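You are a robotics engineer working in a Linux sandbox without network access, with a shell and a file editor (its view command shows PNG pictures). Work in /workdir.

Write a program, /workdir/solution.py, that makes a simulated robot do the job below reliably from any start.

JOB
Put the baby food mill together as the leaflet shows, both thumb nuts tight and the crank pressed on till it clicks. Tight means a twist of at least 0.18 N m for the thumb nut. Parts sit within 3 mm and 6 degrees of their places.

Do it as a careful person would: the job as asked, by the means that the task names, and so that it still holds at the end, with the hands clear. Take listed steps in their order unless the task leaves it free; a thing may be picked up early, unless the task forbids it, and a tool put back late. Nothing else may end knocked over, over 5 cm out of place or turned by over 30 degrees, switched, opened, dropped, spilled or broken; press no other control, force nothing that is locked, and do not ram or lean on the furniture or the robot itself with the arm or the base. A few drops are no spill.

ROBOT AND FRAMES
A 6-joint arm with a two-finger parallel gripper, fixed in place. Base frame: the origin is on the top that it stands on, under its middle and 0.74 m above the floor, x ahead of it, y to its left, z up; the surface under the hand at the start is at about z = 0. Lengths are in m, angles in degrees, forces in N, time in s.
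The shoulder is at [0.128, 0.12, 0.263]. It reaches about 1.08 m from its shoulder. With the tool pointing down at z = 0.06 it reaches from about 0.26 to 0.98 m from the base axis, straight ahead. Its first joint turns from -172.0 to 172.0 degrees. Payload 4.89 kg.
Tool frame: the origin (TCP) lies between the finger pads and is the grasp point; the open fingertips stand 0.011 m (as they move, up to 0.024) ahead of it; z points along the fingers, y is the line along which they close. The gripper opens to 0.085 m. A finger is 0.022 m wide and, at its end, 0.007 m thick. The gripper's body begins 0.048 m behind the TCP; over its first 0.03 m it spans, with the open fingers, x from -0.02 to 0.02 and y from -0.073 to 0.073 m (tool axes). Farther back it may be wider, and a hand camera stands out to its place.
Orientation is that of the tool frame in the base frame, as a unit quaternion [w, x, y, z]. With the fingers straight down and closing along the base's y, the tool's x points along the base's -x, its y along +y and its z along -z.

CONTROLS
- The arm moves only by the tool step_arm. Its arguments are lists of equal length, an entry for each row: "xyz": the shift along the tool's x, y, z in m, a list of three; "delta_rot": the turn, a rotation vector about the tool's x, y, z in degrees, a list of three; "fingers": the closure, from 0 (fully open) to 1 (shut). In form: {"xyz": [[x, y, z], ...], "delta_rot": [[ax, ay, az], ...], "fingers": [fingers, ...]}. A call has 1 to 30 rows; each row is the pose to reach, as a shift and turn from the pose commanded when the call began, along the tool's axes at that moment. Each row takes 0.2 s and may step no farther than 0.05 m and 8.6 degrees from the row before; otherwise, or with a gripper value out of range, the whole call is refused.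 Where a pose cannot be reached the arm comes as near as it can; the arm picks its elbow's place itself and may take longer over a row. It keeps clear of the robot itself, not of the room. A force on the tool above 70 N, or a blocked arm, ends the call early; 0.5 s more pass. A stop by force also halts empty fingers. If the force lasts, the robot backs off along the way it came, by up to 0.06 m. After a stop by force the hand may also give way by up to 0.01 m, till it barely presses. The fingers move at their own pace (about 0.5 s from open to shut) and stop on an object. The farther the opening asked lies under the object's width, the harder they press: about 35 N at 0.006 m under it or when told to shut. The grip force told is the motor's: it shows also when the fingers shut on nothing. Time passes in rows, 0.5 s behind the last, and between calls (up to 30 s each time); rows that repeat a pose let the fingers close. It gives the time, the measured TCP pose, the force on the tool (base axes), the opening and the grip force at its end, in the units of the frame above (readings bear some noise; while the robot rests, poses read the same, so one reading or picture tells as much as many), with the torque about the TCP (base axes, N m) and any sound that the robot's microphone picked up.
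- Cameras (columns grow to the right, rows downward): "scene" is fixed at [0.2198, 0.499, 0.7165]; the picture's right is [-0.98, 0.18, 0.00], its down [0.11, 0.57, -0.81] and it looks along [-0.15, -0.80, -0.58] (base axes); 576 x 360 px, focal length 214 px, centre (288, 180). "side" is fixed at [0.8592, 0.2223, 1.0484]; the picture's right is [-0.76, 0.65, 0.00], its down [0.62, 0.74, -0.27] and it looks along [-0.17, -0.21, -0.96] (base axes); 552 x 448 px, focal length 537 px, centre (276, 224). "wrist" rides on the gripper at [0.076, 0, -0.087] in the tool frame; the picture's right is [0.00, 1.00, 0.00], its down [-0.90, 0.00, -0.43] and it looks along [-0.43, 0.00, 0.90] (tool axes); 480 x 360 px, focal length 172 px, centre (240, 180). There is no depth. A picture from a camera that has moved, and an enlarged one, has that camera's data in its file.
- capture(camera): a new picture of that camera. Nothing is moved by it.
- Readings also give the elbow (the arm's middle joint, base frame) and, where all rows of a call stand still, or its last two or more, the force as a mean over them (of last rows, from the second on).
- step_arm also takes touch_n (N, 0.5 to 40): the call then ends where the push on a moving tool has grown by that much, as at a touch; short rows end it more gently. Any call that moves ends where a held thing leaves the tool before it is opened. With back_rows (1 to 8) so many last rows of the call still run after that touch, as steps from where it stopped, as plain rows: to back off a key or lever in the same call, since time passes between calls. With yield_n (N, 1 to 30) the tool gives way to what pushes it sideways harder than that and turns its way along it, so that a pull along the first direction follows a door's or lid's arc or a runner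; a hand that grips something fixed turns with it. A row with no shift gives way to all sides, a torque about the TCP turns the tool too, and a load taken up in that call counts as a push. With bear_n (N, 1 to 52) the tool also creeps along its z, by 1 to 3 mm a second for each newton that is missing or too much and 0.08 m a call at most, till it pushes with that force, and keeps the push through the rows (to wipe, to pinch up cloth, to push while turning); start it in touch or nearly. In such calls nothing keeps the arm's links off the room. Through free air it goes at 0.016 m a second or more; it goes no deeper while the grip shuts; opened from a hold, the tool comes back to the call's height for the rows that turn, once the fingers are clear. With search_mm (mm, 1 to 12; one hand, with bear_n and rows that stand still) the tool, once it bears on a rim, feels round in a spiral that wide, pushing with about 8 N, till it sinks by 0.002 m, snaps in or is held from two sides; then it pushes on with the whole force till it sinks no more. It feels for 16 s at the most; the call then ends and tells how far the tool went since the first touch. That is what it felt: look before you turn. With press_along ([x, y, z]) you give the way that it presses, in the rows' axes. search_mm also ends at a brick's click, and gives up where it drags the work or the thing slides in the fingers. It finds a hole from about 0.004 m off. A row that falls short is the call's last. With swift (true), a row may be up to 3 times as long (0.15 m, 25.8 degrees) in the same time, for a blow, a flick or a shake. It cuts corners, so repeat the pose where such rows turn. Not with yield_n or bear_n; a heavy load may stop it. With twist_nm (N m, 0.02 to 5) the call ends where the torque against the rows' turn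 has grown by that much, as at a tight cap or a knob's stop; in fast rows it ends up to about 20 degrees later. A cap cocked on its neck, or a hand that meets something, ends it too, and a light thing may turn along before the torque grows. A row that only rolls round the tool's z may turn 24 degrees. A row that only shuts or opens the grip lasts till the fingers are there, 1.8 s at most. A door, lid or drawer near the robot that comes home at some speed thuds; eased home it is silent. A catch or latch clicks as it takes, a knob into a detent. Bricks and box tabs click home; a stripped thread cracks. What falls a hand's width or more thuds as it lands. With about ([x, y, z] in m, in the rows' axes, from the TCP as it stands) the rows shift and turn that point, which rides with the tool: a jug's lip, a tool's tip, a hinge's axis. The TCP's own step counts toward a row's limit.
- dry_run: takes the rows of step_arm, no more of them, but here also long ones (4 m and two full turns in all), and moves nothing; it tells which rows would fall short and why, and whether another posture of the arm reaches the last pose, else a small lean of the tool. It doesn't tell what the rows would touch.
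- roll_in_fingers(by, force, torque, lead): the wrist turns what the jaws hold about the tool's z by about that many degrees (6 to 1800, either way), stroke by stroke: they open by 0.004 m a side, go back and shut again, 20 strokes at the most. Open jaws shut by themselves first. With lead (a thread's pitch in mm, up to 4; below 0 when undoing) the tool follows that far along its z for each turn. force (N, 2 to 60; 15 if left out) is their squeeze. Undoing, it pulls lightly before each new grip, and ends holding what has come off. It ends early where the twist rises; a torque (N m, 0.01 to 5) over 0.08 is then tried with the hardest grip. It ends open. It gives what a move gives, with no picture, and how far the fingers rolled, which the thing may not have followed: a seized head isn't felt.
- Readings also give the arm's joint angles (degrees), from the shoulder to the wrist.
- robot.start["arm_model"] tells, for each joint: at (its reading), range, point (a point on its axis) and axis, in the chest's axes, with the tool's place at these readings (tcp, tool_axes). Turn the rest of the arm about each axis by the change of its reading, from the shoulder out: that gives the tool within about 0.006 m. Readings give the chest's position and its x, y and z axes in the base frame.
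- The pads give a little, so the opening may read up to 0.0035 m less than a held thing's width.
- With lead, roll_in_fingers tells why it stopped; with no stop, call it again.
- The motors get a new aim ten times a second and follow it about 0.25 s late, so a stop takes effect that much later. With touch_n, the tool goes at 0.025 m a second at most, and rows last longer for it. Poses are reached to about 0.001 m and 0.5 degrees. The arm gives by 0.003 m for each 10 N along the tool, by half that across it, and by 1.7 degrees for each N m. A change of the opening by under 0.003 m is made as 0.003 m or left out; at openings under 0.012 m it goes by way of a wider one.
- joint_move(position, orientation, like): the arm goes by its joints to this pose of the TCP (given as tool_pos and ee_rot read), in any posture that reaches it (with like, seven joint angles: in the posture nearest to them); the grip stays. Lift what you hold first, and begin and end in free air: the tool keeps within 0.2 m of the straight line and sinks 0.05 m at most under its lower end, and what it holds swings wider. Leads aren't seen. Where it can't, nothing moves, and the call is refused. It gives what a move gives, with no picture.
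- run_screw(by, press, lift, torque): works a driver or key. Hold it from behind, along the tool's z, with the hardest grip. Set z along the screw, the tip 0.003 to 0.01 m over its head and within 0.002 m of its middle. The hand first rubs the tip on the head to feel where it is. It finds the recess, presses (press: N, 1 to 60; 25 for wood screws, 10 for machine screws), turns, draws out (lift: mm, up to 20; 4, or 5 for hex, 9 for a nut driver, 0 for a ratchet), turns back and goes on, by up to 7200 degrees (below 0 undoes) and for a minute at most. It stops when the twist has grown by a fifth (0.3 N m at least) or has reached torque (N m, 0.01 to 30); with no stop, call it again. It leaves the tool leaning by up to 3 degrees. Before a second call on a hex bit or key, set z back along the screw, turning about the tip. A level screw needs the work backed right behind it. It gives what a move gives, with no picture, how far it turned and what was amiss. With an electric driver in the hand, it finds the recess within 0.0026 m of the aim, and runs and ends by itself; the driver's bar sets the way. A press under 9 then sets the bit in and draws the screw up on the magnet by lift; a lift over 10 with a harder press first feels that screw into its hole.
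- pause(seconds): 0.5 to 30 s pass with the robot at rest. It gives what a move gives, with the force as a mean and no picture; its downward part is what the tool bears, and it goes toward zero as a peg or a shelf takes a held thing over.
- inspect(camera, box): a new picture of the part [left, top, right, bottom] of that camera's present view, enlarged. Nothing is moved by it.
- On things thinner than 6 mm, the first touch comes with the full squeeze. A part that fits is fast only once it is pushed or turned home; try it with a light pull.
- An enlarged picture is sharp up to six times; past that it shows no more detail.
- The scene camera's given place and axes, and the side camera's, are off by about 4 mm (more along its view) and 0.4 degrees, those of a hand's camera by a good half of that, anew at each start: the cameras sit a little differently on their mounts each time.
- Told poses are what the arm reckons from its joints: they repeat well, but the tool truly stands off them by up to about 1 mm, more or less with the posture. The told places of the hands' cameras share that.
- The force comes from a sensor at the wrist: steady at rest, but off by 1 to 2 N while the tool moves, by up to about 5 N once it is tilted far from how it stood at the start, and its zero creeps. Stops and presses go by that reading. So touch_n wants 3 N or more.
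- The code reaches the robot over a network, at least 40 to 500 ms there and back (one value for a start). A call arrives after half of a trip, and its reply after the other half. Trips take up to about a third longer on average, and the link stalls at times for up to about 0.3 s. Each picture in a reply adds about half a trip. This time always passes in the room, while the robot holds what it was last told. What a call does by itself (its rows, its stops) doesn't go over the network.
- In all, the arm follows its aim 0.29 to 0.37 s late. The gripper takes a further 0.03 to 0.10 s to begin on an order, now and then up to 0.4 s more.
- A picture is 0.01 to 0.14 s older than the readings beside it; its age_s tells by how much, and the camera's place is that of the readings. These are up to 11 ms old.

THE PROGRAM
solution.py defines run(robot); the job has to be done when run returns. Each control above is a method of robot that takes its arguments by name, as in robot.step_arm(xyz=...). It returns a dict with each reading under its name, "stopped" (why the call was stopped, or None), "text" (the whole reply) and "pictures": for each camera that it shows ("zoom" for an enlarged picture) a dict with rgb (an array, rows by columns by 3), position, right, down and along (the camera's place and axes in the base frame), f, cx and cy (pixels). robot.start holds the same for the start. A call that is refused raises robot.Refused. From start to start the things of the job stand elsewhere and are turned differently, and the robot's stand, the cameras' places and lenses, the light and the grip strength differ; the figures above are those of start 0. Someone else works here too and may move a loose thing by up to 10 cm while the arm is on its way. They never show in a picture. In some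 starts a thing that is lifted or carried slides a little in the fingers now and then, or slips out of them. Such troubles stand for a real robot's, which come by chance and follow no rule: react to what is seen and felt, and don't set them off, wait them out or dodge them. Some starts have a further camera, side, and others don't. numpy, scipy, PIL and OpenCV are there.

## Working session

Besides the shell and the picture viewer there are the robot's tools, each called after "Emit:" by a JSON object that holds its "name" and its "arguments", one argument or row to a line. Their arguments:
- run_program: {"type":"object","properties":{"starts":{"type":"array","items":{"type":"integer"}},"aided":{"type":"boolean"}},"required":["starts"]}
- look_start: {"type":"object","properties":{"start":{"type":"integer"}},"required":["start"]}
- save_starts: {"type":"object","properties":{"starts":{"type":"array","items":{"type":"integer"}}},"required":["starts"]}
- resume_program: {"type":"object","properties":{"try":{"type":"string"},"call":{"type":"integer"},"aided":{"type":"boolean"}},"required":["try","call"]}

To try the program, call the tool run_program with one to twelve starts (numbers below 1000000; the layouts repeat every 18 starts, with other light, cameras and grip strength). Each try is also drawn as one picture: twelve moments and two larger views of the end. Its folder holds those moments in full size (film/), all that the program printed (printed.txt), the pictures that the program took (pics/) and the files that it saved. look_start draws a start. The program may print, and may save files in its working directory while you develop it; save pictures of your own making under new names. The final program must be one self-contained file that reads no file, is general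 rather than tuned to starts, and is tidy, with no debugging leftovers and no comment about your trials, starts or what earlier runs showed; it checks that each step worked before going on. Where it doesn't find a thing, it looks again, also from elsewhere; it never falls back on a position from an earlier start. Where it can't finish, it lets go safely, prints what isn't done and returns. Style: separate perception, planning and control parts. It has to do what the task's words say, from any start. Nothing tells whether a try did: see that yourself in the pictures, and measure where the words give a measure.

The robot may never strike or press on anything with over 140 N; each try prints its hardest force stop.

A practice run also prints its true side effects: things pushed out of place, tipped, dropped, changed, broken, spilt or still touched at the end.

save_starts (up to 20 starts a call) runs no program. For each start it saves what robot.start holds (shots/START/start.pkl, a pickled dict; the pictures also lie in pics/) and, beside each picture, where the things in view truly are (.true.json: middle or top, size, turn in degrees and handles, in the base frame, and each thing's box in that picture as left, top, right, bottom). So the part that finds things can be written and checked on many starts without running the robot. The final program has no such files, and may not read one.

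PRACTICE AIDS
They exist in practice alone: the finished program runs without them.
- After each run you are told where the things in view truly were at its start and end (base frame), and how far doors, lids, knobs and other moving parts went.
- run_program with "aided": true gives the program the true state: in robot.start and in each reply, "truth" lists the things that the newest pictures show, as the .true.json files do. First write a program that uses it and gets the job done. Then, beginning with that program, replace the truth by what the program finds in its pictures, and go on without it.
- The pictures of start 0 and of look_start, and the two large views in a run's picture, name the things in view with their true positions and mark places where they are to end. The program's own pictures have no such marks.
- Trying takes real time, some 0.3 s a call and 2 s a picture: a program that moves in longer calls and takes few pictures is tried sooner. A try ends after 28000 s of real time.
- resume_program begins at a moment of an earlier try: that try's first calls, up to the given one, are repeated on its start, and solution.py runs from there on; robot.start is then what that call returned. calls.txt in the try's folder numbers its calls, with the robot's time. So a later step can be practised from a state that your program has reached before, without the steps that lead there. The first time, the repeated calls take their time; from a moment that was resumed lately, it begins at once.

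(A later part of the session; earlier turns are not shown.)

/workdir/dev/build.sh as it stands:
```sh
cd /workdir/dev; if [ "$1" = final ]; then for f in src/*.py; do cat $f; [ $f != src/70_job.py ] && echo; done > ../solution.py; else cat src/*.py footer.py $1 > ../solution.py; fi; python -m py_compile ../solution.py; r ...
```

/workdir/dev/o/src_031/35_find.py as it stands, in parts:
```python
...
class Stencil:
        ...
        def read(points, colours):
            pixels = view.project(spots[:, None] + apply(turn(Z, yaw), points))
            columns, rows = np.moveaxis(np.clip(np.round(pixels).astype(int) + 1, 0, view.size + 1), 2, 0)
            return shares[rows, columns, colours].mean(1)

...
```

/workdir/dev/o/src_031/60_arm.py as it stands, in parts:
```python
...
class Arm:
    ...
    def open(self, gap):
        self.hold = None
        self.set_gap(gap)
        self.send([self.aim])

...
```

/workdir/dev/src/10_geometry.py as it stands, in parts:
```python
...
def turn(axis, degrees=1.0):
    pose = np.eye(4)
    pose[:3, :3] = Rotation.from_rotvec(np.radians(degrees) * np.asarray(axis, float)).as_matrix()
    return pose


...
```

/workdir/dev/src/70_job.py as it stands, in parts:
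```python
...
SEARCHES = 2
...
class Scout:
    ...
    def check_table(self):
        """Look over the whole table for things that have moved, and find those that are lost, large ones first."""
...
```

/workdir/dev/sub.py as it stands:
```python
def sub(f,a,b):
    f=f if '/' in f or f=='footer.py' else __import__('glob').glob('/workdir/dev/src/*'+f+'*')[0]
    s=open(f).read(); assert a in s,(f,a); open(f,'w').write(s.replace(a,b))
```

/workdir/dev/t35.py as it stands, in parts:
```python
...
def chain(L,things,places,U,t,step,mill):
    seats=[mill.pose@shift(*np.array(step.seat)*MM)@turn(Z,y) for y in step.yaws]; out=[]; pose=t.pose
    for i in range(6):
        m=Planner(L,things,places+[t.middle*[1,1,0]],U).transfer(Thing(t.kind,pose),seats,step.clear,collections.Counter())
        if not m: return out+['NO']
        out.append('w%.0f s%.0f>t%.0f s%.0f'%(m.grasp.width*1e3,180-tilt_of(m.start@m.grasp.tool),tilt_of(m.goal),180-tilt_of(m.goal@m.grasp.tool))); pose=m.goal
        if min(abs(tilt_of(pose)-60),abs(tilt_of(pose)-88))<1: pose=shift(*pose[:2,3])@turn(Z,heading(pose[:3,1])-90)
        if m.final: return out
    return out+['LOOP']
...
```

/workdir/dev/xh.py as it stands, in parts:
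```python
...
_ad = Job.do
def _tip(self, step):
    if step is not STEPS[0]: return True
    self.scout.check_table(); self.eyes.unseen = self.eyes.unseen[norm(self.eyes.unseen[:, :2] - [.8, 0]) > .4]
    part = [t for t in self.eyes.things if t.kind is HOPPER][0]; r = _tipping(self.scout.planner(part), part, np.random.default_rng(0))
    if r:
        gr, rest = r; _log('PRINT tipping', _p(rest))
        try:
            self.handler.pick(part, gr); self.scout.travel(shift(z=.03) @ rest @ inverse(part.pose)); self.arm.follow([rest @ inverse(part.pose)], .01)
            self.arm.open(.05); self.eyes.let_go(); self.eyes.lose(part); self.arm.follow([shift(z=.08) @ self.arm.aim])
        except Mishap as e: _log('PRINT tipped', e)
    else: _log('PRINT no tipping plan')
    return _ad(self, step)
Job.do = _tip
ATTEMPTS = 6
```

```bash
cd /workdir/dev && cat > e.py <<'E'
from sub import sub
sub('parts','leans=(turn(Y, 60), turn(Y, -60)), finned=True)','leans=[turn(Y, angle) for angle in (60, -60, 73, -73)], finned=True)')
E
python e.py; sed -i 's/abs(tilt_of(pose)-88)/abs(tilt_of(pose)-73)/' t35.py; (OV=1 timeout 570 python t35.py 3 031_start239 031_start280 > o/a.txt 2>&1 &  OV=1 timeout 570 python t35.py 3 031_start301 031_start320 > o/b.txt 2>&1; wait); cat o/a.txt o/b.txt | cut -c1-170; grep -A12 "transfer hopper t170" ../runs/035_start1/log.txt | cut -c1-200 | grep -v "identify\|path"; sed -n '/^\[94 /,/^\[102 /p' ../runs/035_start1/log.txt | cut -c1-220
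```

```text
239 (1031 -66 65 y-126 t180) gap 107 w26 s45>t73 s62 | w3 s20>t0 s20 15s
239 (966 -44 65 y21 t180) gap 40 w26 s30>t180 s30 | w26 s45>t73 s62 | w3 s20>t0 s20 32s
239 (930 -27 65 y-46 t180) gap 15 w26 s18>t180 s18 | w26 s45>t73 s62 | w3 s20>t0 s20 28s
280 (986 -176 65 y2 t180) gap 17 NO 10s
280 (980 -38 65 y-137 t180) gap 37 w26 s30>t180 s30 | w26 s45>t73 s62 | w3 s20>t0 s20 25s
280 (1003 -161 65 y159 t180) gap 56 NO 9s
301 (963 -172 65 y-148 t180) gap 42 NO 15s
301 (991 -196 65 y-41 t180) gap 62 w26 s18>t180 s18 | w26 s45>t73 s62 | w3 s20>t0 s20 28s
301 (967 -204 65 y114 t180) gap 60 w26 s45>t73 s62 | w3 s20>t0 s20 10s
320 (914 -124 65 y164 t180) gap 10 NO 14s
320 (995 -2 65 y-70 t180) gap 101 NO 0s
320 (929 -95 65 y139 t180) gap 14 NO 11s
[88 194s] transfer hopper t170>t88 pick (799.4 54.4 47.1 | yaw 139.3 tilt 154.1) roll 41 str 0.728 -> (927.9 -81.0 196.9 | yaw -90.0 tilt 118.0) roll -90 final False (9.8s cpu)
[90 228s]   fit#260 hopper (872.8 -12.2 74.5 | yaw -45.2 tilt 170.3) d [0.36 -0.42 -0.01 0.07 -0.08 0.04] sup 0.95 n 215
[92 234s] feel left -0.1 F [ 0.  -0.2 -2.1]  (0.0s cpu)
[93 234s]   fit#261 hopper (873.1 -11.6 75.1 | yaw -45.1 tilt 170.5) d [0.40 0.51 0.57 -0.13 -0.21 0.10] sup 0.85 n 97
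[93 234s]   fit#262 hopper (873.2 -11.5 75.3 | yaw -45.0 tilt 170.6) d [0.15 0.00 0.19 -0.11 -0.17 0.09] sup 0.67 n 153
[94 237s] grip 26.0 -> 26.0 F [-0.5 -0.3 -2.2] (0.0s cpu)
[97 246s]   fit#263 hopper (929.5 -47.1 133.7 | yaw -88.8 tilt 87.6) d [-0.60 -0.39 0.24 -0.07 0.20 -0.01] sup 0.86 n 123
[97 246s] fit_held True (-102.2 0.3 15.7 | yaw 179.7 tilt 29.8) (0.2s cpu)
[99 252s] feel left 1.9 F [ 1.5 -0.6 -4.7] stopped in row 13: the force on the tool changed by as much  (0.0s cpu)
[94 237s] grip 26.0 -> 26.0 F [-0.5 -0.3 -2.2] (0.0s cpu)
[95 239s] path top 0.23 n 30 slack 0.025 (0.1s cpu)
[97 246s]   fit#263 hopper (929.5 -47.1 133.7 | yaw -88.8 tilt 87.6) d [-0.60 -0.39 0.24 -0.07 0.20 -0.01] sup 0.86 n 123
[97 246s] fit_held True (-102.2 0.3 15.7 | yaw 179.7 tilt 29.8) (0.2s cpu)
[99 252s] feel left 1.9 F [ 1.5 -0.6 -4.7] stopped in row 13: the force on the tool changed by as much  (0.0s cpu)
[101 257s]   >> step_arm {} [0.9277, -0.0279, 0.2248] gap 0.0405 F [1.0, -0.3, -5.4] M [-0.69, 0.02, -0.13] heard: thud
[101 257s] lose hopper (0.0s cpu)
[101 257s] path top 0.30 n 18 slack 0.040 (0.0s cpu)
[103 261s] path top 0.30 n 24 slack 0.040 (0.0s cpu)
[105 267s] path top 0.30 n 25 slack 0.040 (0.0s cpu)
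[107 272s] guesses hopper rum_107.pkl  (4.9s cpu)
[107 272s]   fit#264 hopper (926.5 -45.8 98.5 | yaw -78.8 tilt 86.8) d [-1.23 1.90 -0.89 -1.22 -0.62 0.38] sup 0.04 n 659
[107 272s]   fit#265 hopper (927.6 -112.3 103.3 | yaw -107.6 tilt 92.4) d [0.11 0.33 0.75 -0.35 0.72 -0.77] sup 0.02 n 660
[107 272s]   fit#266 hopper (926.3 -84.1 67.9 | yaw -1.7 tilt 1.1) d [-1.20 -3.50 -0.78 -0.78 0.75 -1.71] sup 0.05 n 991
[107 272s]   fit#267 hopper (929.3 -113.2 103.9 | yaw -174.1 tilt 92.7) d [-0.10 -1.68 -1.32 -0.23 -0.79 1.20] sup 0.04 n 723
[107 272s]   fit#268 hopper (925.2 -39.9 97.5 | yaw -177.4 tilt 90.4) d [1.28 -1.63 -1.21 0.38 -0.27 0.30] sup 0.03 n 702
[107 272s]   fit#269 hopper (925.5 -85.4 68.5 | yaw 49.1 tilt 4.3) d [2.78 1.64 3.67 0.32 -0.01 -1.35] sup 0.05 n 1002
[107 272s]   fit#270 hopper (922.9 -112.3 110.0 | yaw -97.1 tilt 99.5) d [-0.82 3.41 0.75 -0.85 -0.66 0.44] sup 0.04 n 739
[107 272s]   fit#271 hopper (925.6 -40.7 101.3 | yaw -173.6 tilt 97.7) d [-1.70 0.78 -0.38 0.39 -0.02 1.88] sup 0.03 n 782
[107 272s]   fit#272 hopper (926.3 -84.0 70.5 | yaw 89.3 tilt 4.8) d [-1.96 0.80 -0.04 -0.34 0.68 0.85] sup 0.04 n 1005
[107 272s]   fit#273 hopper (920.3 -101.6 109.3 | yaw -21.8 tilt 93.9) d [-1.39 2.22 1.42 -0.27 1.51 0.11] sup 0.03 n 687
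[107 272s]   fit#274 hopper (919.7 -50.1 92.3 | yaw 176.4 tilt 80.7) d [-0.82 1.27 2.64 -0.59 1.23 -1.48] sup 0.05 n 667
[107 272s]   fit#275 hopper (925.4 -83.8 73.4 | yaw 27.9 tilt 7.9) d [-0.63 0.14 0.39 -0.01 -0.17 -1.72] sup 0.05 n 1018
[107 272s]   fit#276 hopper (921.2 -117.9 105.3 | yaw 163.9 tilt 89.4) d [0.30 0.35 0.61 1.26 -0.71 -0.83] sup 0.06 n 662
[107 272s]   fit#277 hopper (924.7 -44.0 107.8 | yaw 176.9 tilt 104.1) d [1.43 0.81 3.65 -1.22 -0.35 -0.83] sup 0.03 n 831
[107 272s]   fit#278 hopper (929.3 -76.8 85.4 | yaw 136.9 tilt 9.1) d [-1.66 -0.78 3.80 1.25 -0.05 0.60] sup 0.05 n 1018
[107 272s]   fit#279 hopper (932.3 -115.9 99.0 | yaw 7.3 tilt 87.9) d [1.25 0.11 0.64 -0.41 -0.50 1.05] sup 0.04 n 780
[107 272s]   fit#280 hopper (931.4 -50.0 100.3 | yaw 167.0 tilt 87.7) d [-0.14 -1.63 4.89 -0.59 0.65 -0.76] sup 0.05 n 671
[107 272s]   fit#281 hopper (921.4 -85.6 75.9 | yaw 82.5 tilt 7.1) d [-2.44 -0.77 3.68 0.46 -0.64 -0.86] sup 0.05 n 1003
[107 272s]   fit#282 hopper (927.6 -106.6 106.2 | yaw -4.3 tilt 88.4) d [-0.18 2.46 1.22 0.01 0.04 0.76] sup 0.03 n 682
[107 272s]   fit#283 hopper (935.4 -44.2 103.6 | yaw -176.6 tilt 99.5) d [-0.10 0.23 0.82 -0.88 0.57 -0.65] sup 0.04 n 687
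[107 272s]   fit#284 hopper (925.7 -83.1 70.7 | yaw 103.7 tilt 3.4) d [2.01 -1.83 -0.95 -0.49 -0.62 0.31] sup 0.04 n 991
[107 272s]   fit#285 hopper (919.7 -106.3 100.5 | yaw -5.6 tilt 89.5) d [-2.73 1.12 -0.81 -0.02 -0.70 -0.24] sup 0.04 n 710
[107 272s]   fit#286 hopper (925.6 -28.3 98.8 | yaw -175.1 tilt 89.4) d [1.47 3.21 0.49 -1.34 -0.84 -1.49] sup 0.05 n 680
[107 272s]   fit#287 hopper (924.7 -88.5 81.4 | yaw 104.8 tilt 12.0) d [-0.93 -1.58 2.42 -0.07 0.61 1.27] sup 0.05 n 1016
[107 272s]   fit#288 hopper (933.4 -104.7 102.3 | yaw -165.8 tilt 95.9) d [1.98 0.22 -1.76 -0.23 -0.30 0.06] sup 0.03 n 694
[107 272s]   fit#289 hopper (924.4 -27.9 99.3 | yaw -174.0 tilt 90.9) d [2.28 0.79 0.55 -0.07 0.29 -1.39] sup 0.04 n 721
[107 272s]   fit#290 hopper (927.4 -85.2 65.8 | yaw 72.8 tilt 6.5) d [-0.26 0.09 0.24 -0.06 0.92 -1.69] sup 0.04 n 1009
[107 272s]   fit#291 hopper (924.9 -127.2 103.0 | yaw 15.4 tilt 88.4) d [-2.69 -0.62 -0.32 1.74 0.23 -0.36] sup 0.02 n 654
[107 272s]   fit#292 hopper (914.5 -40.3 94.3 | yaw -166.3 tilt 92.0) d [-3.41 0.17 -0.67 -0.86 0.13 0.87] sup 0.03 n 802
[107 272s]   fit#293 hopper (923.8 -85.1 74.4 | yaw 82.5 tilt 8.4) d [-0.11 -1.74 -1.71 0.63 0.97 0.74] sup 0.03 n 1001
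[107 272s]   fit#294 hopper (928.2 -122.2 107.0 | yaw -4.3 tilt 91.1) d [1.61 1.49 -0.49 -0.04 -2.01 0.25] sup 0.04 n 656
[107 272s]   fit#295 hopper (930.0 -41.8 96.9 | yaw 172.7 tilt 89.6) d [-1.52 1.44 -0.77 -1.08 0.40 0.61] sup 0.04 n 722
[107 272s]   fit#296 hopper (923.5 -87.6 69.4 | yaw 79.0 tilt 11.6) d [0.26 -0.67 2.49 -0.40 -0.46 -0.50] sup 0.04 n 1010
[107 272s]   fit#297 hopper (929.4 -115.1 107.9 | yaw 2.1 tilt 86.9) d [2.19 -0.14 3.60 0.05 1.63 0.01] sup 0.04 n 652
[107 272s]   fit#298 hopper (928.5 -42.5 96.4 | yaw -146.2 tilt 91.0) d [-1.23 2.11 1.28 -0.20 -1.49 -0.41] sup 0.04 n 657
[107 272s]   fit#299 hopper (927.3 -84.2 89.4 | yaw 70.9 tilt 14.8) d [0.16 -0.14 1.02 -1.33 -0.47 -1.32] sup 0.05 n 1036
[107 272s]   fit#300 hopper (929.6 -112.5 115.9 | yaw -80.6 tilt 112.6) d [-0.55 0.66 1.01 1.27 -0.10 -1.06] sup 0.05 n 686
[107 272s]   fit#301 hopper (922.5 -34.1 88.8 | yaw 172.9 tilt 77.8) d [-4.11 3.46 0.19 -0.83 0.19 -0.21] sup 0.05 n 715
[107 272s]   fit#302 hopper (932.4 -90.4 72.9 | yaw 97.9 tilt 17.9) d [0.52 0.57 1.37 0.97 -1.11 -0.12] sup 0.03 n 1001
[107 272s]   fit#303 hopper (938.1 -116.7 98.5 | yaw -174.7 tilt 74.7) d [-0.07 -0.59 1.07 -0.00 0.38 -0.12] sup 0.04 n 731
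[107 272s]   fit#304 hopper (920.8 -37.3 85.3 | yaw 177.6 tilt 80.2) d [-1.44 0.41 -4.68 0.62 0.40 -1.06] sup 0.04 n 752
[107 272s]   fit#305 hopper (934.0 -94.9 78.6 | yaw 49.7 tilt 24.8) d [0.41 -0.23 2.65 -1.29 0.35 0.15] sup 0.04 n 1007
[107 272s]   fit#306 hopper (931.8 -92.8 72.9 | yaw 172.2 tilt 21.9) d [-1.02 0.49 -0.41 -1.99 0.47 1.27] sup 0.05 n 1029
[107 272s]   fit#307 hopper (928.0 -113.5 109.6 | yaw -14.4 tilt 97.8) d [-1.52 0.57 0.83 -0.26 0.06 0.88] sup 0.03 n 661
[107 272s]   fit#308 hopper (923.5 -36.4 89.8 | yaw 174.0 tilt 70.0) d [-0.74 0.64 1.22 0.04 -0.26 1.25] sup 0.03 n 724
[107 272s]   fit#309 hopper (934.0 -86.6 73.7 | yaw 113.2 tilt 12.7) d [-0.24 -0.39 0.79 0.57 -0.23 -0.34] sup 0.04 n 1031
[107 272s]   fit#310 hopper (915.1 -33.6 98.6 | yaw -162.2 tilt 83.2) d [0.35 1.58 0.93 -0.52 -1.56 -0.68] sup 0.03 n 663
[107 272s]   fit#311 hopper (931.5 -108.3 100.0 | yaw 171.0 tilt 81.6) d [-0.26 -0.85 -0.46 -1.05 -0.60 -0.13] sup 0.04 n 755
[107 272s]   fit#312 hopper (924.8 -45.9 102.9 | yaw 179.5 tilt 90.5) d [-1.81 -2.56 2.95 -0.51 0.02 -0.39] sup 0.04 n 681
[107 272s]   fit#313 hopper (923.5 -36.7 113.3 | yaw -165.0 tilt 104.4) d [1.07 -0.33 2.24 -0.62 0.34 -0.53] sup 0.03 n 789
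[107 272s]   fit#314 hopper (931.1 -88.8 72.3 | yaw 73.6 tilt 13.8) d [-0.81 -0.10 -0.51 1.09 0.13 -1.09] sup 0.04 n 1010
[107 272s]   fit#315 hopper (927.3 -109.2 107.6 | yaw 0.9 tilt 93.5) d [-1.27 1.72 0.03 -0.91 0.30 -0.67] sup 0.04 n 670
[107 272s]   fit#316 hopper (925.8 -37.8 100.8 | yaw 176.4 tilt 97.2) d [0.53 -0.91 -0.52 -0.56 0.41 -0.76] sup 0.04 n 801
[107 272s]   fit#317 hopper (917.7 -34.7 96.9 | yaw -167.6 tilt 84.1) d [1.03 -1.50 -3.32 0.77 -0.47 -0.63] sup 0.04 n 667
[107 272s]   fit#318 hopper (934.0 -93.3 73.4 | yaw 43.7 tilt 20.8) d [0.72 -3.57 -1.74 0.49 -0.32 -0.61] sup 0.04 n 999
[107 272s]   fit#319 hopper (925.2 -109.2 111.5 | yaw -49.2 tilt 93.3) d [1.41 0.86 2.91 0.51 -1.98 -0.20] sup 0.06 n 685
[107 272s]   fit#320 hopper (924.6 -40.2 88.1 | yaw 176.4 tilt 80.0) d [-1.91 0.06 -2.62 1.87 0.21 -0.29] sup 0.04 n 757
[107 272s]   fit#321 hopper (920.4 -42.2 103.9 | yaw -159.2 tilt 84.4) d [1.81 -0.75 2.43 -0.09 -0.57 -0.03] sup 0.04 n 688
[107 272s]   fit#322 hopper (923.7 -95.1 67.0 | yaw 94.2 tilt 23.7) d [-0.39 0.45 1.47 0.18 0.06 0.33] sup 0.04 n 1026
[107 272s]   fit#323 hopper (932.0 -116.6 112.2 | yaw -149.8 tilt 97.7) d [0.53 -0.98 2.33 -0.39 -2.61 1.33] sup 0.04 n 667
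[107 272s]   fit#324 hopper (925.1 -50.9 101.2 | yaw -174.8 tilt 98.6) d [-0.35 -2.38 0.83 -0.45 0.36 -0.93] sup 0.03 n 808
[107 272s]   fit#325 hopper (910.2 -28.6 102.9 | yaw -155.7 tilt 95.1) d [-1.12 -0.44 0.12 -0.18 0.14 -0.40] sup 0.04 n 782
[107 272s]   fit#326 hopper (935.9 -86.3 69.8 | yaw 115.6 tilt 13.2) d [-0.07 1.84 2.63 1.39 -0.80 -1.68] sup 0.05 n 1018
[107 272s]   fit#327 hopper (925.3 -116.2 106.7 | yaw 177.2 tilt 94.8) d [-1.05 -0.67 -0.56 0.19 0.23 -0.66] sup 0.03 n 735
[107 272s]   fit#328 hopper (932.6 -43.4 93.9 | yaw 178.8 tilt 90.1) d [3.47 -0.95 -1.81 -0.14 0.25 1.01] sup 0.03 n 683
[107 272s]   fit#329 hopper (909.6 -28.8 94.0 | yaw -156.6 tilt 76.8) d [-0.90 0.82 2.73 -0.85 0.66 1.24] sup 0.04 n 629
[107 272s]   fit#330 hopper (941.7 -83.7 75.0 | yaw 108.0 tilt 28.6) d [0.84 1.03 1.85 0.73 -0.41 -0.43] sup 0.05 n 1027
[107 272s]   fit#331 hopper (931.3 -110.7 107.0 | yaw -128.1 tilt 101.8) d [-0.24 1.36 -1.56 -0.97 -0.26 -0.66] sup 0.04 n 681
[107 272s]   fit#332 hopper (920.6 -38.4 98.2 | yaw -179.6 tilt 98.3) d [-1.82 -0.09 0.32 0.28 0.04 1.26] sup 0.02 n 814
[107 272s]   fit#333 hopper (908.9 -39.2 101.4 | yaw -151.6 tilt 79.2) d [-4.90 0.91 0.88 -0.38 -0.20 0.71] sup 0.05 n 641
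[107 272s]   fit#334 hopper (933.3 -91.7 74.8 | yaw 154.8 tilt 23.1) d [0.01 3.34 0.74 -0.57 0.44 0.20] sup 0.04 n 992
[107 272s]   fit#335 hopper (919.5 -44.7 99.1 | yaw 179.5 tilt 101.8) d [2.09 1.46 3.75 -0.10 0.22 1.15] sup 0.03 n 810
[107 272s]   fit#336 hopper (921.1 -110.4 105.1 | yaw -12.5 tilt 91.7) d [-2.45 -0.90 0.80 -0.89 -0.02 -0.53] sup 0.02 n 659
[107 272s]   fit#337 hopper (907.5 -36.7 95.2 | yaw -154.3 tilt 84.8) d [-2.70 -0.88 -1.38 0.09 -0.28 -0.26] sup 0.04 n 647
[107 272s]   fit#338 hopper (927.4 -88.8 76.8 | yaw 91.6 tilt 11.2) d [-0.28 -0.99 -1.58 0.60 0.29 -0.36] sup 0.05 n 1004
[107 272s]   fit#339 hopper (924.6 -114.2 113.1 | yaw -44.4 tilt 102.4) d [0.26 0.93 -0.34 -0.26 -0.72 0.58] sup 0.03 n 759
[107 272s]   fit#340 hopper (908.0 -44.2 112.5 | yaw 175.8 tilt 122.7) d [-2.98 -0.84 1.79 0.10 -0.87 1.46] sup 0.03 n 852
[107 272s]   fit#341 hopper (916.5 -28.5 100.0 | yaw -157.8 tilt 91.8) d [1.53 0.53 -2.32 -1.01 0.04 -0.23] sup 0.03 n 744
[107 272s]   fit#342 hopper (931.3 -92.4 70.2 | yaw 64.1 tilt 18.1) d [-0.88 -2.90 2.56 0.44 0.16 0.71] sup 0.04 n 1010
[107 272s]   fit#343 hopper (928.0 -109.2 111.1 | yaw -61.6 tilt 95.0) d [1.65 -2.91 0.49 0.82 1.15 0.74] sup 0.04 n 664
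[107 272s]   fit#344 hopper (918.4 -34.5 102.2 | yaw 178.0 tilt 91.2) d [-2.99 -0.26 4.90 -0.51 0.38 -0.37] sup 0.04 n 719
[107 272s]   fit#345 hopper (915.9 -31.6 99.9 | yaw -160.1 tilt 83.7) d [3.62 0.97 -0.72 -0.77 -0.19 -0.78] sup 0.03 n 660
[107 272s]   fit#346 hopper (925.3 -78.7 86.4 | yaw 95.7 tilt 7.5) d [1.08 0.29 4.34 -0.31 -0.49 -0.85] sup 0.05 n 1008
[107 272s]   fit#347 hopper (917.8 -105.5 106.5 | yaw 167.6 tilt 90.0) d [-1.08 5.83 0.51 1.12 -0.26 0.25] sup 0.07 n 736
[107 272s]   fit#348 hopper (924.3 -47.6 97.6 | yaw 177.6 tilt 95.3) d [0.77 -0.94 2.33 -0.17 0.29 -0.62] sup 0.03 n 802
[107 272s]   fit#349 hopper (906.3 -26.9 102.0 | yaw -153.1 tilt 86.9) d [0.41 0.30 1.26 -0.01 1.39 0.83] sup 0.04 n 648
[107 272s]   fit#350 hopper (926.9 -88.5 79.4 | yaw 34.4 tilt 19.0) d [-1.46 2.10 -1.11 1.41 0.05 -1.19] sup 0.05 n 1040
[107 272s]   fit#351 hopper (918.2 -106.9 104.9 | yaw 113.0 tilt 87.5) d [1.73 2.01 2.92 0.09 0.89 -0.57] sup 0.04 n 669
[107 272s]   fit#352 hopper (910.7 -40.9 95.9 | yaw -158.8 tilt 88.6) d [-2.78 -0.47 1.56 -0.38 -1.04 0.02] sup 0.04 n 659
[107 272s]   fit#353 hopper (915.1 -36.4 95.9 | yaw -153.5 tilt 71.9) d [1.14 0.36 3.64 -2.21 0.45 2.58] sup 0.07 n 741
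[107 272s]   fit#354 hopper (931.1 -86.7 81.4 | yaw 97.0 tilt 23.6) d [-1.39 1.58 2.20 0.86 -0.18 0.69] sup 0.04 n 986
[107 272s]   fit#355 hopper (924.9 -101.0 110.1 | yaw -5.8 tilt 90.3) d [0.74 2.03 3.68 -0.56 0.70 0.30] sup 0.03 n 663
[107 272s]   fit#356 hopper (922.6 -28.5 96.5 | yaw 176.7 tilt 99.9) d [-1.63 2.06 -2.07 -0.47 0.39 -1.51] sup 0.03 n 794
[107 272s]   fit#357 hopper (910.3 -30.4 98.7 | yaw -151.2 tilt 83.8) d [2.39 0.28 2.03 -1.55 -0.37 0.30] sup 0.05 n 590
[107 272s]   fit#358 hopper (934.0 -85.6 75.7 | yaw 25.5 tilt 15.6) d [-1.68 0.49 -0.84 -1.17 1.04 0.74] sup 0.05 n 1008
[107 272s]   fit#359 hopper (921.9 -119.8 117.0 | yaw -86.6 tilt 107.3) d [0.36 -2.58 2.38 0.33 -0.39 -0.46] sup 0.06 n 670
[107 272s]   fit#360 hopper (914.1 -45.1 100.4 | yaw -178.2 tilt 103.5) d [-0.98 -0.81 1.05 -0.83 0.76 1.00] sup 0.03 n 804
[107 272s]   fit#361 hopper (910.4 -32.3 105.3 | yaw -62.2 tilt 100.1) d [-3.39 0.39 -3.66 0.12 0.41 -0.18] sup 0.04 n 765
[107 272s]   fit#362 hopper (926.3 -90.5 88.4 | yaw 147.7 tilt 22.1) d [-1.48 -0.95 4.95 0.74 2.62 1.04] sup 0.04 n 993
[107 272s]   fit#363 hopper (920.1 -120.3 115.5 | yaw -17.5 tilt 96.5) d [0.99 0.14 4.13 0.19 1.43 0.16] sup 0.03 n 663
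[107 272s]   fit#364 hopper (925.6 -40.7 100.4 | yaw 24.8 tilt 103.3) d [0.66 -0.17 1.86 0.65 -1.61 -0.71] sup 0.03 n 758
[107 272s]   fit#365 hopper (907.6 -32.6 98.6 | yaw -161.6 tilt 84.7) d [-1.29 -0.21 -1.77 -0.05 0.34 1.07] sup 0.03 n 639
[107 272s]   fit#366 hopper (939.6 -83.9 78.0 | yaw 174.8 tilt 16.4) d [-0.29 2.70 3.92 0.34 0.43 1.09] sup 0.04 n 1040
< truncated lines 136-1895 >
...| yaw 139.1 tilt 70.1) d [1.36 1.41 -1.31 0.40 -2.93 2.48] sup 0.29 n 569
[257 963s]   fit#2020 hopper (422.7 -218.1 117.0 | yaw 61.7 tilt 122.2) d [0.87 -2.46 0.92 -1.34 1.34 -1.47] sup 0.19 n 408
[257 963s]   fit#2021 hopper (481.2 -268.7 92.0 | yaw 155.1 tilt 107.1) d [-3.03 -6.13 2.06 -0.65 -1.65 -1.77] sup 0.18 n 420
[257 963s]   fit#2022 hopper (512.4 -220.6 71.0 | yaw -71.2 tilt 92.7) d [1.91 1.02 -0.09 -0.33 0.40 2.45] sup 0.19 n 337
[257 963s]   fit#2023 hopper (463.1 -247.8 61.1 | yaw 125.8 tilt 77.5) d [-2.00 0.27 -2.25 1.80 -0.48 -1.44] sup 0.20 n 510
[257 963s]   fit#2024 hopper (421.0 -207.2 127.7 | yaw 79.6 tilt 125.6) d [-0.71 2.28 3.21 -1.54 -0.78 3.07] sup 0.21 n 368
[257 963s]   fit#2025 hopper (469.6 -260.9 84.4 | yaw 133.5 tilt 95.5) d [-2.55 1.77 -3.35 -0.83 0.09 2.88] sup 0.19 n 378
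[257 963s]   fit#2026 hopper (507.6 -235.9 60.0 | yaw -63.7 tilt 84.2) d [-4.51 -0.50 -1.41 0.44 0.45 -2.61] sup 0.27 n 324
[257 963s]   fit#2027 hopper (454.5 -245.3 62.3 | yaw 114.9 tilt 76.8) d [-1.95 2.32 -3.16 -0.83 0.49 1.42] sup 0.19 n 375
[257 963s]   fit#2028 hopper (427.1 -223.6 118.5 | yaw 130.1 tilt 134.8) d [1.62 1.73 0.15 -1.32 -0.24 2.45] sup 0.19 n 358
[257 963s]   fit#2029 hopper (479.7 -269.3 90.1 | yaw 149.0 tilt 107.4) d [2.38 -1.89 0.84 0.95 -0.21 -4.49] sup 0.20 n 438
[257 963s]   fit#2030 hopper (514.4 -220.9 60.5 | yaw -81.1 tilt 91.0) d [-4.47 4.25 -0.41 -0.02 1.79 -1.98] sup 0.19 n 427
[257 963s]   fit#2031 hopper (465.8 -244.0 55.4 | yaw 128.5 tilt 67.6) d [-2.16 2.20 -1.17 -3.37 4.34 2.10] sup 0.25 n 576
[257 963s]   fit#2032 hopper (423.1 -214.9 123.3 | yaw 80.8 tilt 122.5) d [-0.55 -1.07 6.10 -0.44 -0.08 1.80] sup 0.20 n 367
[257 963s]   fit#2033 hopper (478.9 -263.8 93.9 | yaw 175.3 tilt 111.5) d [-1.77 -0.62 0.29 0.43 -3.17 -1.52] sup 0.13 n 462
[257 963s]   fit#2034 hopper (532.1 -225.8 61.8 | yaw -81.1 tilt 88.8) d [1.53 -1.49 0.63 -0.27 0.59 0.15] sup 0.16 n 391
[257 963s]   fit#2035 hopper (467.2 -246.5 63.8 | yaw 154.0 tilt 71.0) d [-3.52 -0.84 0.92 2.64 1.22 -2.98] sup 0.22 n 568
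[257 963s]   fit#2036 hopper (424.1 -218.4 116.0 | yaw 82.6 tilt 129.3) d [2.76 4.34 2.07 0.92 -1.32 1.93] sup 0.17 n 353
[257 963s]   fit#2037 hopper (471.8 -281.0 94.8 | yaw 69.2 tilt 112.1) d [-2.50 -2.92 -1.06 0.07 0.70 0.49] sup 0.14 n 443
[257 963s]   fit#2038 hopper (527.9 -224.3 57.5 | yaw -77.7 tilt 80.5) d [1.36 -0.89 -0.58 0.16 2.36 -0.11] sup 0.17 n 399
[257 963s]   fit#2039 hopper (451.2 -255.7 64.0 | yaw 133.8 tilt 81.3) d [-0.59 2.22 3.12 -0.38 -0.25 0.70] sup 0.21 n 366
[257 963s]   fit#2040 hopper (428.6 -211.4 112.4 | yaw 73.1 tilt 117.6) d [3.69 -0.78 -4.79 0.62 0.63 0.48] sup 0.19 n 360
[257 963s]   fit#2041 hopper (480.1 -269.1 91.9 | yaw 153.6 tilt 107.7) d [-0.65 -5.45 1.98 -0.94 -1.58 -3.15] sup 0.18 n 433
[257 963s]   fit#2042 hopper (535.5 -221.2 57.9 | yaw -80.0 tilt 84.8) d [2.65 -1.27 -2.42 0.57 0.46 -1.03] sup 0.18 n 425
[257 963s]   fit#2043 hopper (466.2 -247.8 57.7 | yaw 160.3 tilt 67.6) d [-1.75 0.23 -0.50 0.43 0.33 -1.41] sup 0.28 n 545
[257 963s]   fit#2044 hopper (421.9 -211.0 125.4 | yaw 106.7 tilt 128.2) d [4.19 0.94 0.39 0.73 0.39 0.64] sup 0.19 n 341
[257 963s]   fit#2045 hopper (477.2 -271.0 88.7 | yaw 158.8 tilt 109.9) d [-2.43 1.45 -1.26 2.89 -0.49 2.04] sup 0.13 n 408
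[257 963s]   fit#2046 hopper (517.3 -221.8 62.2 | yaw -81.3 tilt 83.5) d [1.15 -1.26 2.08 -0.13 -0.72 0.69] sup 0.16 n 443
[257 963s]   fit#2047 hopper (474.0 -236.9 59.1 | yaw 140.2 tilt 65.6) d [-0.63 2.88 -3.39 2.08 -4.38 -0.11] sup 0.20 n 670
[257 963s]   fit#2048 hopper (418.2 -226.0 124.3 | yaw 115.4 tilt 143.3) d [-1.87 -2.43 -3.46 0.85 -0.27 -1.45] sup 0.18 n 335
[257 963s]   fit#2049 hopper (490.6 -274.2 92.7 | yaw 160.3 tilt 109.5) d [4.41 -0.74 0.24 1.77 -0.89 -0.94] sup 0.16 n 393
[257 963s]   fit#2050 hopper (526.2 -225.1 52.2 | yaw -64.0 tilt 74.8) d [1.21 -1.05 -0.66 1.22 -1.83 -0.93] sup 0.24 n 367
[257 963s]   fit#2051 hopper (451.9 -236.5 56.9 | yaw -102.7 tilt 78.4) d [-2.08 4.60 -1.99 1.03 -1.21 -0.43] sup 0.13 n 332
[257 963s]   fit#2052 hopper (430.2 -203.2 125.0 | yaw 126.9 tilt 125.4) d [2.54 6.08 2.83 -1.51 -3.27 -3.09] sup 0.22 n 372
[257 963s]   fit#2053 hopper (482.6 -271.3 86.1 | yaw 171.4 tilt 105.0) d [-0.54 -1.22 -0.11 0.36 -0.01 0.70] sup 0.07 n 366
[257 963s]   fit#2054 hopper (525.9 -219.3 68.7 | yaw 104.6 tilt 91.5) d [0.07 2.93 1.87 2.17 -0.22 1.60] sup 0.16 n 467
[257 963s]   fit#2055 hopper (462.5 -255.6 65.4 | yaw 133.8 tilt 76.8) d [-1.14 -2.98 4.58 -0.53 2.18 0.50] sup 0.29 n 526
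[257 963s]   fit#2056 hopper (422.5 -209.2 127.9 | yaw 114.8 tilt 137.6) d [-4.02 4.26 0.81 2.21 -0.39 1.05] sup 0.14 n 332
[257 963s]   fit#2057 hopper (470.2 -265.3 88.6 | yaw 125.7 tilt 108.5) d [-2.17 -0.19 -0.90 -0.84 -3.16 -6.94] sup 0.28 n 486
[257 963s]   fit#2058 hopper (525.7 -236.3 66.3 | yaw -104.9 tilt 95.6) d [2.34 0.63 -0.58 -0.16 -0.83 -2.62] sup 0.23 n 402
[257 963s]   fit#2059 hopper (463.3 -241.2 60.4 | yaw 149.4 tilt 80.1) d [-0.25 -0.27 -3.64 2.00 -0.56 -2.06] sup 0.20 n 383
[257 963s]   fit#2060 hopper (421.5 -217.1 116.9 | yaw 122.1 tilt 126.5) d [0.41 1.52 0.49 -1.11 -0.07 -0.57] sup 0.17 n 335
[257 963s]   fit#2061 hopper (469.3 -265.4 74.7 | yaw 148.6 tilt 84.3) d [-1.85 -3.05 -3.79 0.12 -0.41 -2.93] sup 0.23 n 500
[257 963s]   fit#2062 hopper (523.0 -220.0 62.8 | yaw -77.7 tilt 88.1) d [1.50 3.94 1.14 -0.23 1.16 1.70] sup 0.17 n 404
[257 963s]   fit#2063 hopper (464.9 -247.0 57.6 | yaw 124.1 tilt 69.1) d [-2.02 3.86 -1.90 1.94 -2.97 3.02] sup 0.25 n 569
[257 963s]   fit#2064 hopper (418.4 -213.2 119.4 | yaw 62.1 tilt 124.3) d [1.22 1.77 -0.68 0.41 2.77 0.86] sup 0.16 n 460
[257 963s]   fit#2065 hopper (478.7 -268.5 91.4 | yaw 155.0 tilt 104.0) d [0.54 0.52 3.32 0.69 0.05 -1.77] sup 0.17 n 377
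[257 963s]   fit#2066 hopper (519.9 -221.9 60.3 | yaw -80.7 tilt 84.2) d [-0.05 3.49 -0.80 0.31 -0.58 -1.35] sup 0.15 n 443
[257 963s]   fit#2067 hopper (467.7 -250.4 61.2 | yaw 135.8 tilt 85.6) d [0.01 2.57 -3.77 -1.63 0.89 -1.84] sup 0.23 n 415
[257 963s]   fit#2068 hopper (425.2 -215.2 125.9 | yaw 127.1 tilt 131.4) d [-1.18 1.37 1.64 0.60 -1.30 2.67] sup 0.17 n 338
[257 963s]   fit#2069 hopper (477.8 -263.6 86.4 | yaw 141.8 tilt 109.9) d [-1.46 -3.33 -0.64 -1.65 -0.69 -2.68] sup 0.15 n 441
[257 963s]   fit#2070 hopper (524.3 -216.7 67.6 | yaw -68.0 tilt 94.4) d [-3.64 -1.17 -0.79 -0.18 0.39 0.59] sup 0.22 n 294
[257 963s]   fit#2071 hopper (462.3 -255.3 61.1 | yaw 156.2 tilt 72.8) d [-0.74 -0.89 1.84 -2.06 2.68 3.55] sup 0.30 n 509
[257 963s]   fit#2072 hopper (424.9 -219.6 112.1 | yaw 82.8 tilt 118.6) d [-0.29 -0.13 -0.27 -0.64 0.45 -3.89] sup 0.18 n 358
[257 963s]   fit#2073 hopper (474.9 -271.8 91.2 | yaw 142.1 tilt 102.9) d [1.50 1.44 -0.43 -0.11 0.66 0.84] sup 0.17 n 465
[257 963s]   fit#2074 hopper (531.1 -228.8 61.0 | yaw -85.5 tilt 88.4) d [3.10 -1.95 0.01 -0.20 -1.02 -0.40] sup 0.18 n 368
[257 963s]   fit#2075 hopper (459.1 -255.4 69.9 | yaw -67.6 tilt 78.9) d [-3.35 -1.03 7.08 -0.95 1.48 0.72] sup 0.30 n 463
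[257 963s]   fit#2076 hopper (425.2 -223.1 123.8 | yaw 127.3 tilt 130.8) d [1.07 -2.42 1.60 0.00 2.18 -0.01] sup 0.21 n 339
[257 963s]   fit#2077 hopper (480.8 -273.3 93.8 | yaw 142.4 tilt 112.9) d [-1.98 2.69 -1.18 2.51 0.35 -0.52] sup 0.14 n 432
[257 963s]   fit#2078 hopper (520.0 -231.8 55.4 | yaw -79.6 tilt 71.2) d [-2.41 1.16 0.13 -1.22 1.86 -1.30] sup 0.17 n 418
[257 963s]   fit#2079 hopper (464.6 -247.3 52.0 | yaw 155.3 tilt 66.0) d [0.13 3.24 -7.90 -2.25 2.04 2.30] sup 0.26 n 520
[257 963s]   fit#2080 hopper (419.4 -210.3 122.9 | yaw 57.1 tilt 120.6) d [-0.74 4.18 2.93 1.37 0.40 2.20] sup 0.14 n 484
[257 963s]   fit#2081 hopper (483.1 -266.9 93.1 | yaw 73.0 tilt 112.7) d [3.93 -4.88 1.06 -2.80 -0.07 -0.18] sup 0.10 n 423
[257 963s]   fit#2082 hopper (521.9 -220.2 62.7 | yaw -10.6 tilt 77.8) d [0.89 0.11 4.90 -0.63 1.92 0.05] sup 0.18 n 480
[257 963s]   fit#2083 hopper (464.7 -243.6 65.6 | yaw 140.7 tilt 73.2) d [-2.68 -0.28 -1.73 0.39 -0.58 -0.82] sup 0.26 n 507
[257 963s]   fit#2084 hopper (423.2 -215.8 122.7 | yaw 131.6 tilt 123.6) d [-1.62 -0.87 5.32 -1.75 -1.55 1.84] sup 0.22 n 350
[257 963s]   fit#2085 hopper (480.0 -265.5 93.4 | yaw 148.0 tilt 113.5) d [0.92 2.28 -0.96 2.37 -1.34 -1.24] sup 0.15 n 447
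[257 963s]   fit#2086 hopper (514.3 -221.5 63.6 | yaw -81.6 tilt 89.8) d [-1.15 2.25 -1.48 -0.01 0.98 1.09] sup 0.19 n 342
[257 963s]   fit#2087 hopper (460.1 -254.8 57.4 | yaw 147.3 tilt 72.6) d [-1.53 -1.78 1.57 -3.56 1.36 -0.57] sup 0.26 n 464
[257 963s]   fit#2088 hopper (409.8 -226.5 110.1 | yaw 98.3 tilt 113.7) d [0.82 -2.36 -2.14 -0.28 -1.23 0.81] sup 0.13 n 326
[257 963s]   fit#2089 hopper (475.6 -273.9 87.3 | yaw 149.3 tilt 102.6) d [0.79 -1.39 -1.08 -0.22 0.28 0.10] sup 0.18 n 396
[257 963s]   fit#2090 hopper (530.1 -226.2 64.0 | yaw -74.8 tilt 87.2) d [3.52 -3.27 0.61 0.04 -0.61 2.51] sup 0.17 n 399
[257 963s]   fit#2091 hopper (466.5 -244.9 57.9 | yaw 151.2 tilt 68.8) d [-2.20 2.24 0.69 0.49 0.01 2.13] sup 0.28 n 555
[257 963s]   fit#2092 hopper (420.9 -209.7 122.4 | yaw 100.3 tilt 129.2) d [1.38 3.43 0.21 0.55 -2.59 0.22] sup 0.18 n 343
[257 963s]   fit#2093 hopper (476.5 -268.1 94.6 | yaw 147.5 tilt 108.6) d [0.61 1.51 3.54 2.38 1.45 -0.91] sup 0.18 n 455
[257 963s]   fit#2094 hopper (511.1 -233.1 70.8 | yaw -93.8 tilt 105.2) d [0.48 -0.19 -2.23 0.61 -1.72 -2.69] sup 0.18 n 258
[257 963s]   fit#2095 hopper (464.8 -256.9 57.6 | yaw -56.1 tilt 80.7) d [-0.49 -2.51 -5.61 0.11 0.20 3.33] sup 0.23 n 367
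[257 963s]   fit#2096 hopper (427.7 -219.0 118.9 | yaw 107.5 tilt 128.8) d [0.37 2.05 3.48 0.43 -1.57 1.39] sup 0.16 n 347
[257 963s]   fit#2097 hopper (469.7 -274.8 95.6 | yaw 145.1 tilt 113.8) d [-1.46 -0.88 -1.38 -0.95 -0.82 -2.99] sup 0.13 n 398
[257 963s]   fit#2098 hopper (512.9 -221.7 65.8 | yaw -74.8 tilt 87.8) d [-0.62 -0.14 2.37 1.81 0.52 0.05] sup 0.19 n 404
[257 963s]   fit#2099 hopper (463.9 -249.3 66.0 | yaw 141.1 tilt 81.7) d [-0.01 1.71 -1.75 3.07 0.19 -1.79] sup 0.17 n 395
[257 963s]   fit#2100 hopper (423.0 -214.8 114.9 | yaw 48.1 tilt 119.2) d [1.09 -1.77 0.30 3.30 3.25 -0.35] sup 0.13 n 372
[257 963s]   fit#2101 hopper (485.9 -270.2 92.1 | yaw 132.8 tilt 113.3) d [1.04 -0.92 0.59 1.58 -1.46 0.22] sup 0.15 n 435
[257 963s]   fit#2102 hopper (515.6 -222.6 62.8 | yaw -71.9 tilt 82.3) d [-0.08 3.00 0.36 0.10 -2.01 -0.46] sup 0.19 n 348
[257 963s]   fit#2103 hopper (466.1 -243.7 56.5 | yaw 134.0 tilt 76.5) d [-2.75 -0.03 -6.05 1.11 -0.85 -1.60] sup 0.18 n 407
[257 963s]   fit#2104 hopper (419.9 -209.8 129.0 | yaw 107.5 tilt 129.3) d [-0.63 2.03 1.61 -0.44 2.68 -0.28] sup 0.18 n 374
[257 963s]   fit#2105 hopper (476.2 -273.4 96.8 | yaw 141.9 tilt 114.7) d [-0.29 -0.61 1.32 1.57 -1.99 0.14] sup 0.18 n 459
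[257 963s]   fit#2106 hopper (520.0 -230.0 57.3 | yaw -87.9 tilt 85.5) d [1.43 -1.25 -2.31 -0.78 -0.34 1.99] sup 0.14 n 432
[257 963s]   fit#2107 hopper (462.7 -258.4 50.5 | yaw 164.2 tilt 69.3) d [1.08 -1.16 -5.38 -2.18 4.75 2.44] sup 0.28 n 411
[257 963s]   fit#2108 hopper (420.5 -219.0 112.1 | yaw 82.4 tilt 119.6) d [-0.43 -0.89 -0.81 0.11 0.95 -2.14] sup 0.20 n 352
[257 963s]   fit#2109 hopper (469.8 -266.6 82.7 | yaw 151.5 tilt 100.4) d [-0.87 1.40 -2.77 2.35 -1.73 1.69] sup 0.16 n 473
[257 963s]   fit#2110 hopper (507.8 -223.2 57.6 | yaw -31.9 tilt 79.5) d [-2.42 -0.58 -4.29 -2.17 1.40 0.98] sup 0.15 n 340
[257 963s]   fit#2111 hopper (461.3 -257.7 59.3 | yaw 138.5 tilt 73.5) d [2.41 1.80 2.22 -0.40 0.43 1.91] sup 0.28 n 483
[257 963s]   fit#2112 hopper (422.2 -217.0 119.4 | yaw 33.1 tilt 133.4) d [-3.72 1.51 -2.92 0.08 2.83 -0.97] sup 0.13 n 470
[257 963s]   fit#2113 hopper (474.3 -267.1 93.5 | yaw 155.7 tilt 108.7) d [-0.92 3.25 0.38 2.07 -1.01 -0.22] sup 0.14 n 435
[257 963s]   fit#2114 hopper (521.2 -231.2 54.8 | yaw 61.4 tilt 81.1) d [-0.30 -1.17 0.34 1.02 2.63 -0.18] sup 0.12 n 434
[257 963s]   fit#2115 hopper (467.5 -249.3 67.4 | yaw 168.5 tilt 81.4) d [-0.49 2.73 -0.56 2.00 -0.01 -1.63] sup 0.17 n 407
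[257 963s]   fit#2116 hopper (418.3 -222.0 121.9 | yaw 82.8 tilt 129.0) d [-2.70 0.57 2.17 -1.76 2.78 1.65] sup 0.17 n 356
[257 963s]   fit#2117 hopper (484.5 -266.6 91.3 | yaw 132.5 tilt 116.2) d [1.18 2.62 -4.61 1.88 -0.55 0.89] sup 0.15 n 447
[257 963s]   fit#2118 hopper (520.2 -229.7 56.8 | yaw -81.1 tilt 81.5) d [-0.03 0.75 -2.54 -1.41 2.71 -0.18] sup 0.15 n 368
[257 963s]   fit#2119 hopper (460.1 -245.7 69.9 | yaw -84.1 tilt 81.6) d [-2.42 0.12 3.29 0.08 0.02 2.38] sup 0.16 n 375
[257 963s]   fit#2120 hopper (422.0 -210.6 125.1 | yaw 74.7 tilt 130.6) d [-2.68 1.20 0.94 -1.31 -1.29 1.31] sup 0.18 n 379
[257 963s]   fit#2121 hopper (482.3 -274.5 89.8 | yaw 160.6 tilt 110.5) d [-2.08 2.48 -0.17 0.64 0.74 -0.44] sup 0.17 n 313
[257 963s]   fit#2122 hopper (523.3 -221.2 52.7 | yaw -64.0 tilt 71.7) d [2.40 0.20 -2.39 -0.32 1.76 -0.29] sup 0.24 n 388
[257 963s]   fit#2123 hopper (463.2 -245.4 59.3 | yaw 129.1 tilt 79.2) d [-1.26 1.44 -5.96 0.74 -1.35 -2.03] sup 0.21 n 419
[257 963s]   fit#2124 hopper (424.8 -209.6 120.5 | yaw 130.4 tilt 119.9) d [2.34 0.48 2.90 -0.10 -0.66 0.89] sup 0.17 n 350
[257 963s]   fit#2125 hopper (481.2 -269.8 95.3 | yaw 147.7 tilt 110.2) d [-1.37 -4.03 2.75 -0.04 -1.50 -3.61] sup 0.18 n 433
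[257 963s]   fit#2126 hopper (513.0 -228.2 64.2 | yaw -95.6 tilt 92.3) d [-2.76 2.99 -1.58 0.13 0.36 -0.67] sup 0.18 n 334
[257 963s]   fit#2127 hopper (462.2 -253.7 59.2 | yaw 135.7 tilt 73.9) d [0.23 -0.13 -0.34 -0.44 -1.45 2.07] sup 0.25 n 496
[257 963s]   fit#2128 hopper (413.8 -220.7 117.3 | yaw 129.0 tilt 118.6) d [0.60 -3.89 -0.55 0.91 1.63 0.27] sup 0.17 n 325
[257 963s]   fit#2129 hopper (469.6 -272.9 89.0 | yaw 166.8 tilt 105.3) d [-2.88 -1.44 1.29 -1.82 1.59 -1.18] sup 0.14 n 458
[257 963s]   fit#2130 hopper (519.9 -220.9 62.9 | yaw -69.1 tilt 88.3) d [1.84 0.05 -0.43 0.82 -2.46 -0.80] sup 0.22 n 351
[257 963s]   fit#2131 hopper (474.3 -240.7 63.0 | yaw 135.6 tilt 77.2) d [-2.49 4.37 -6.31 -1.28 0.07 2.81] sup 0.16 n 480
[257 963s]   fit#2132 hopper (427.6 -203.6 119.4 | yaw 96.4 tilt 125.6) d [0.92 4.49 -0.11 -0.69 -2.58 -0.54] sup 0.20 n 353
[257 963s]   fit#2133 hopper (480.7 -257.8 93.4 | yaw 127.6 tilt 118.2) d [2.49 3.43 -1.06 0.83 -1.56 0.95] sup 0.14 n 480
[257 963s]   fit#2134 hopper (518.7 -225.8 64.2 | yaw 106.8 tilt 92.9) d [0.88 -2.96 0.85 0.46 -1.03 0.90] sup 0.21 n 394
[257 963s] trace hopper NOT FOUND mid [928. -80. 101.] (927.9 -47.6 100.1 | yaw -90.0 tilt 88.0) TRUE [(array([1565.,  359., -707.]), -52.0, 0)] (17.2s cpu)
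[257 963s] PRINT hopper on the studs: the hopper is not to be seen
[257 963s] PRINT hopper on the studs: the hopper is not to be seen
[257 963s] PRINT hopper on the studs: the hopper is not to be seen
[257 963s] PRINT hopper on the studs: the hopper is not to be seen
[258 984s] PRINT Not done: hopper on the studs, sieve disc in the hopper, paddle on the disc's peg, sleeve on the shaft, bridge bar on the studs, first thumb nut tight, second thumb nut tight, crank pressed on
[258 984s] END
```

```bash
cd /workdir/dev; python - <<'E'
s=open('xh.py').read()
s=s.replace("self.scout.check_table(); self.eyes.unseen =","self.scout.check_table(); U = self.eyes.unseen; self.eyes.unseen =").replace("    return _ad(self, step)\n","    self.eyes.unseen = U\n    return _ad(self, step)\n").replace("ATTEMPTS = 6","ATTEMPTS = 4; SEARCHES = 1")
open('xh.py','w').write(s)
E
sh build.sh xh.py
```

```text
(no output)
```

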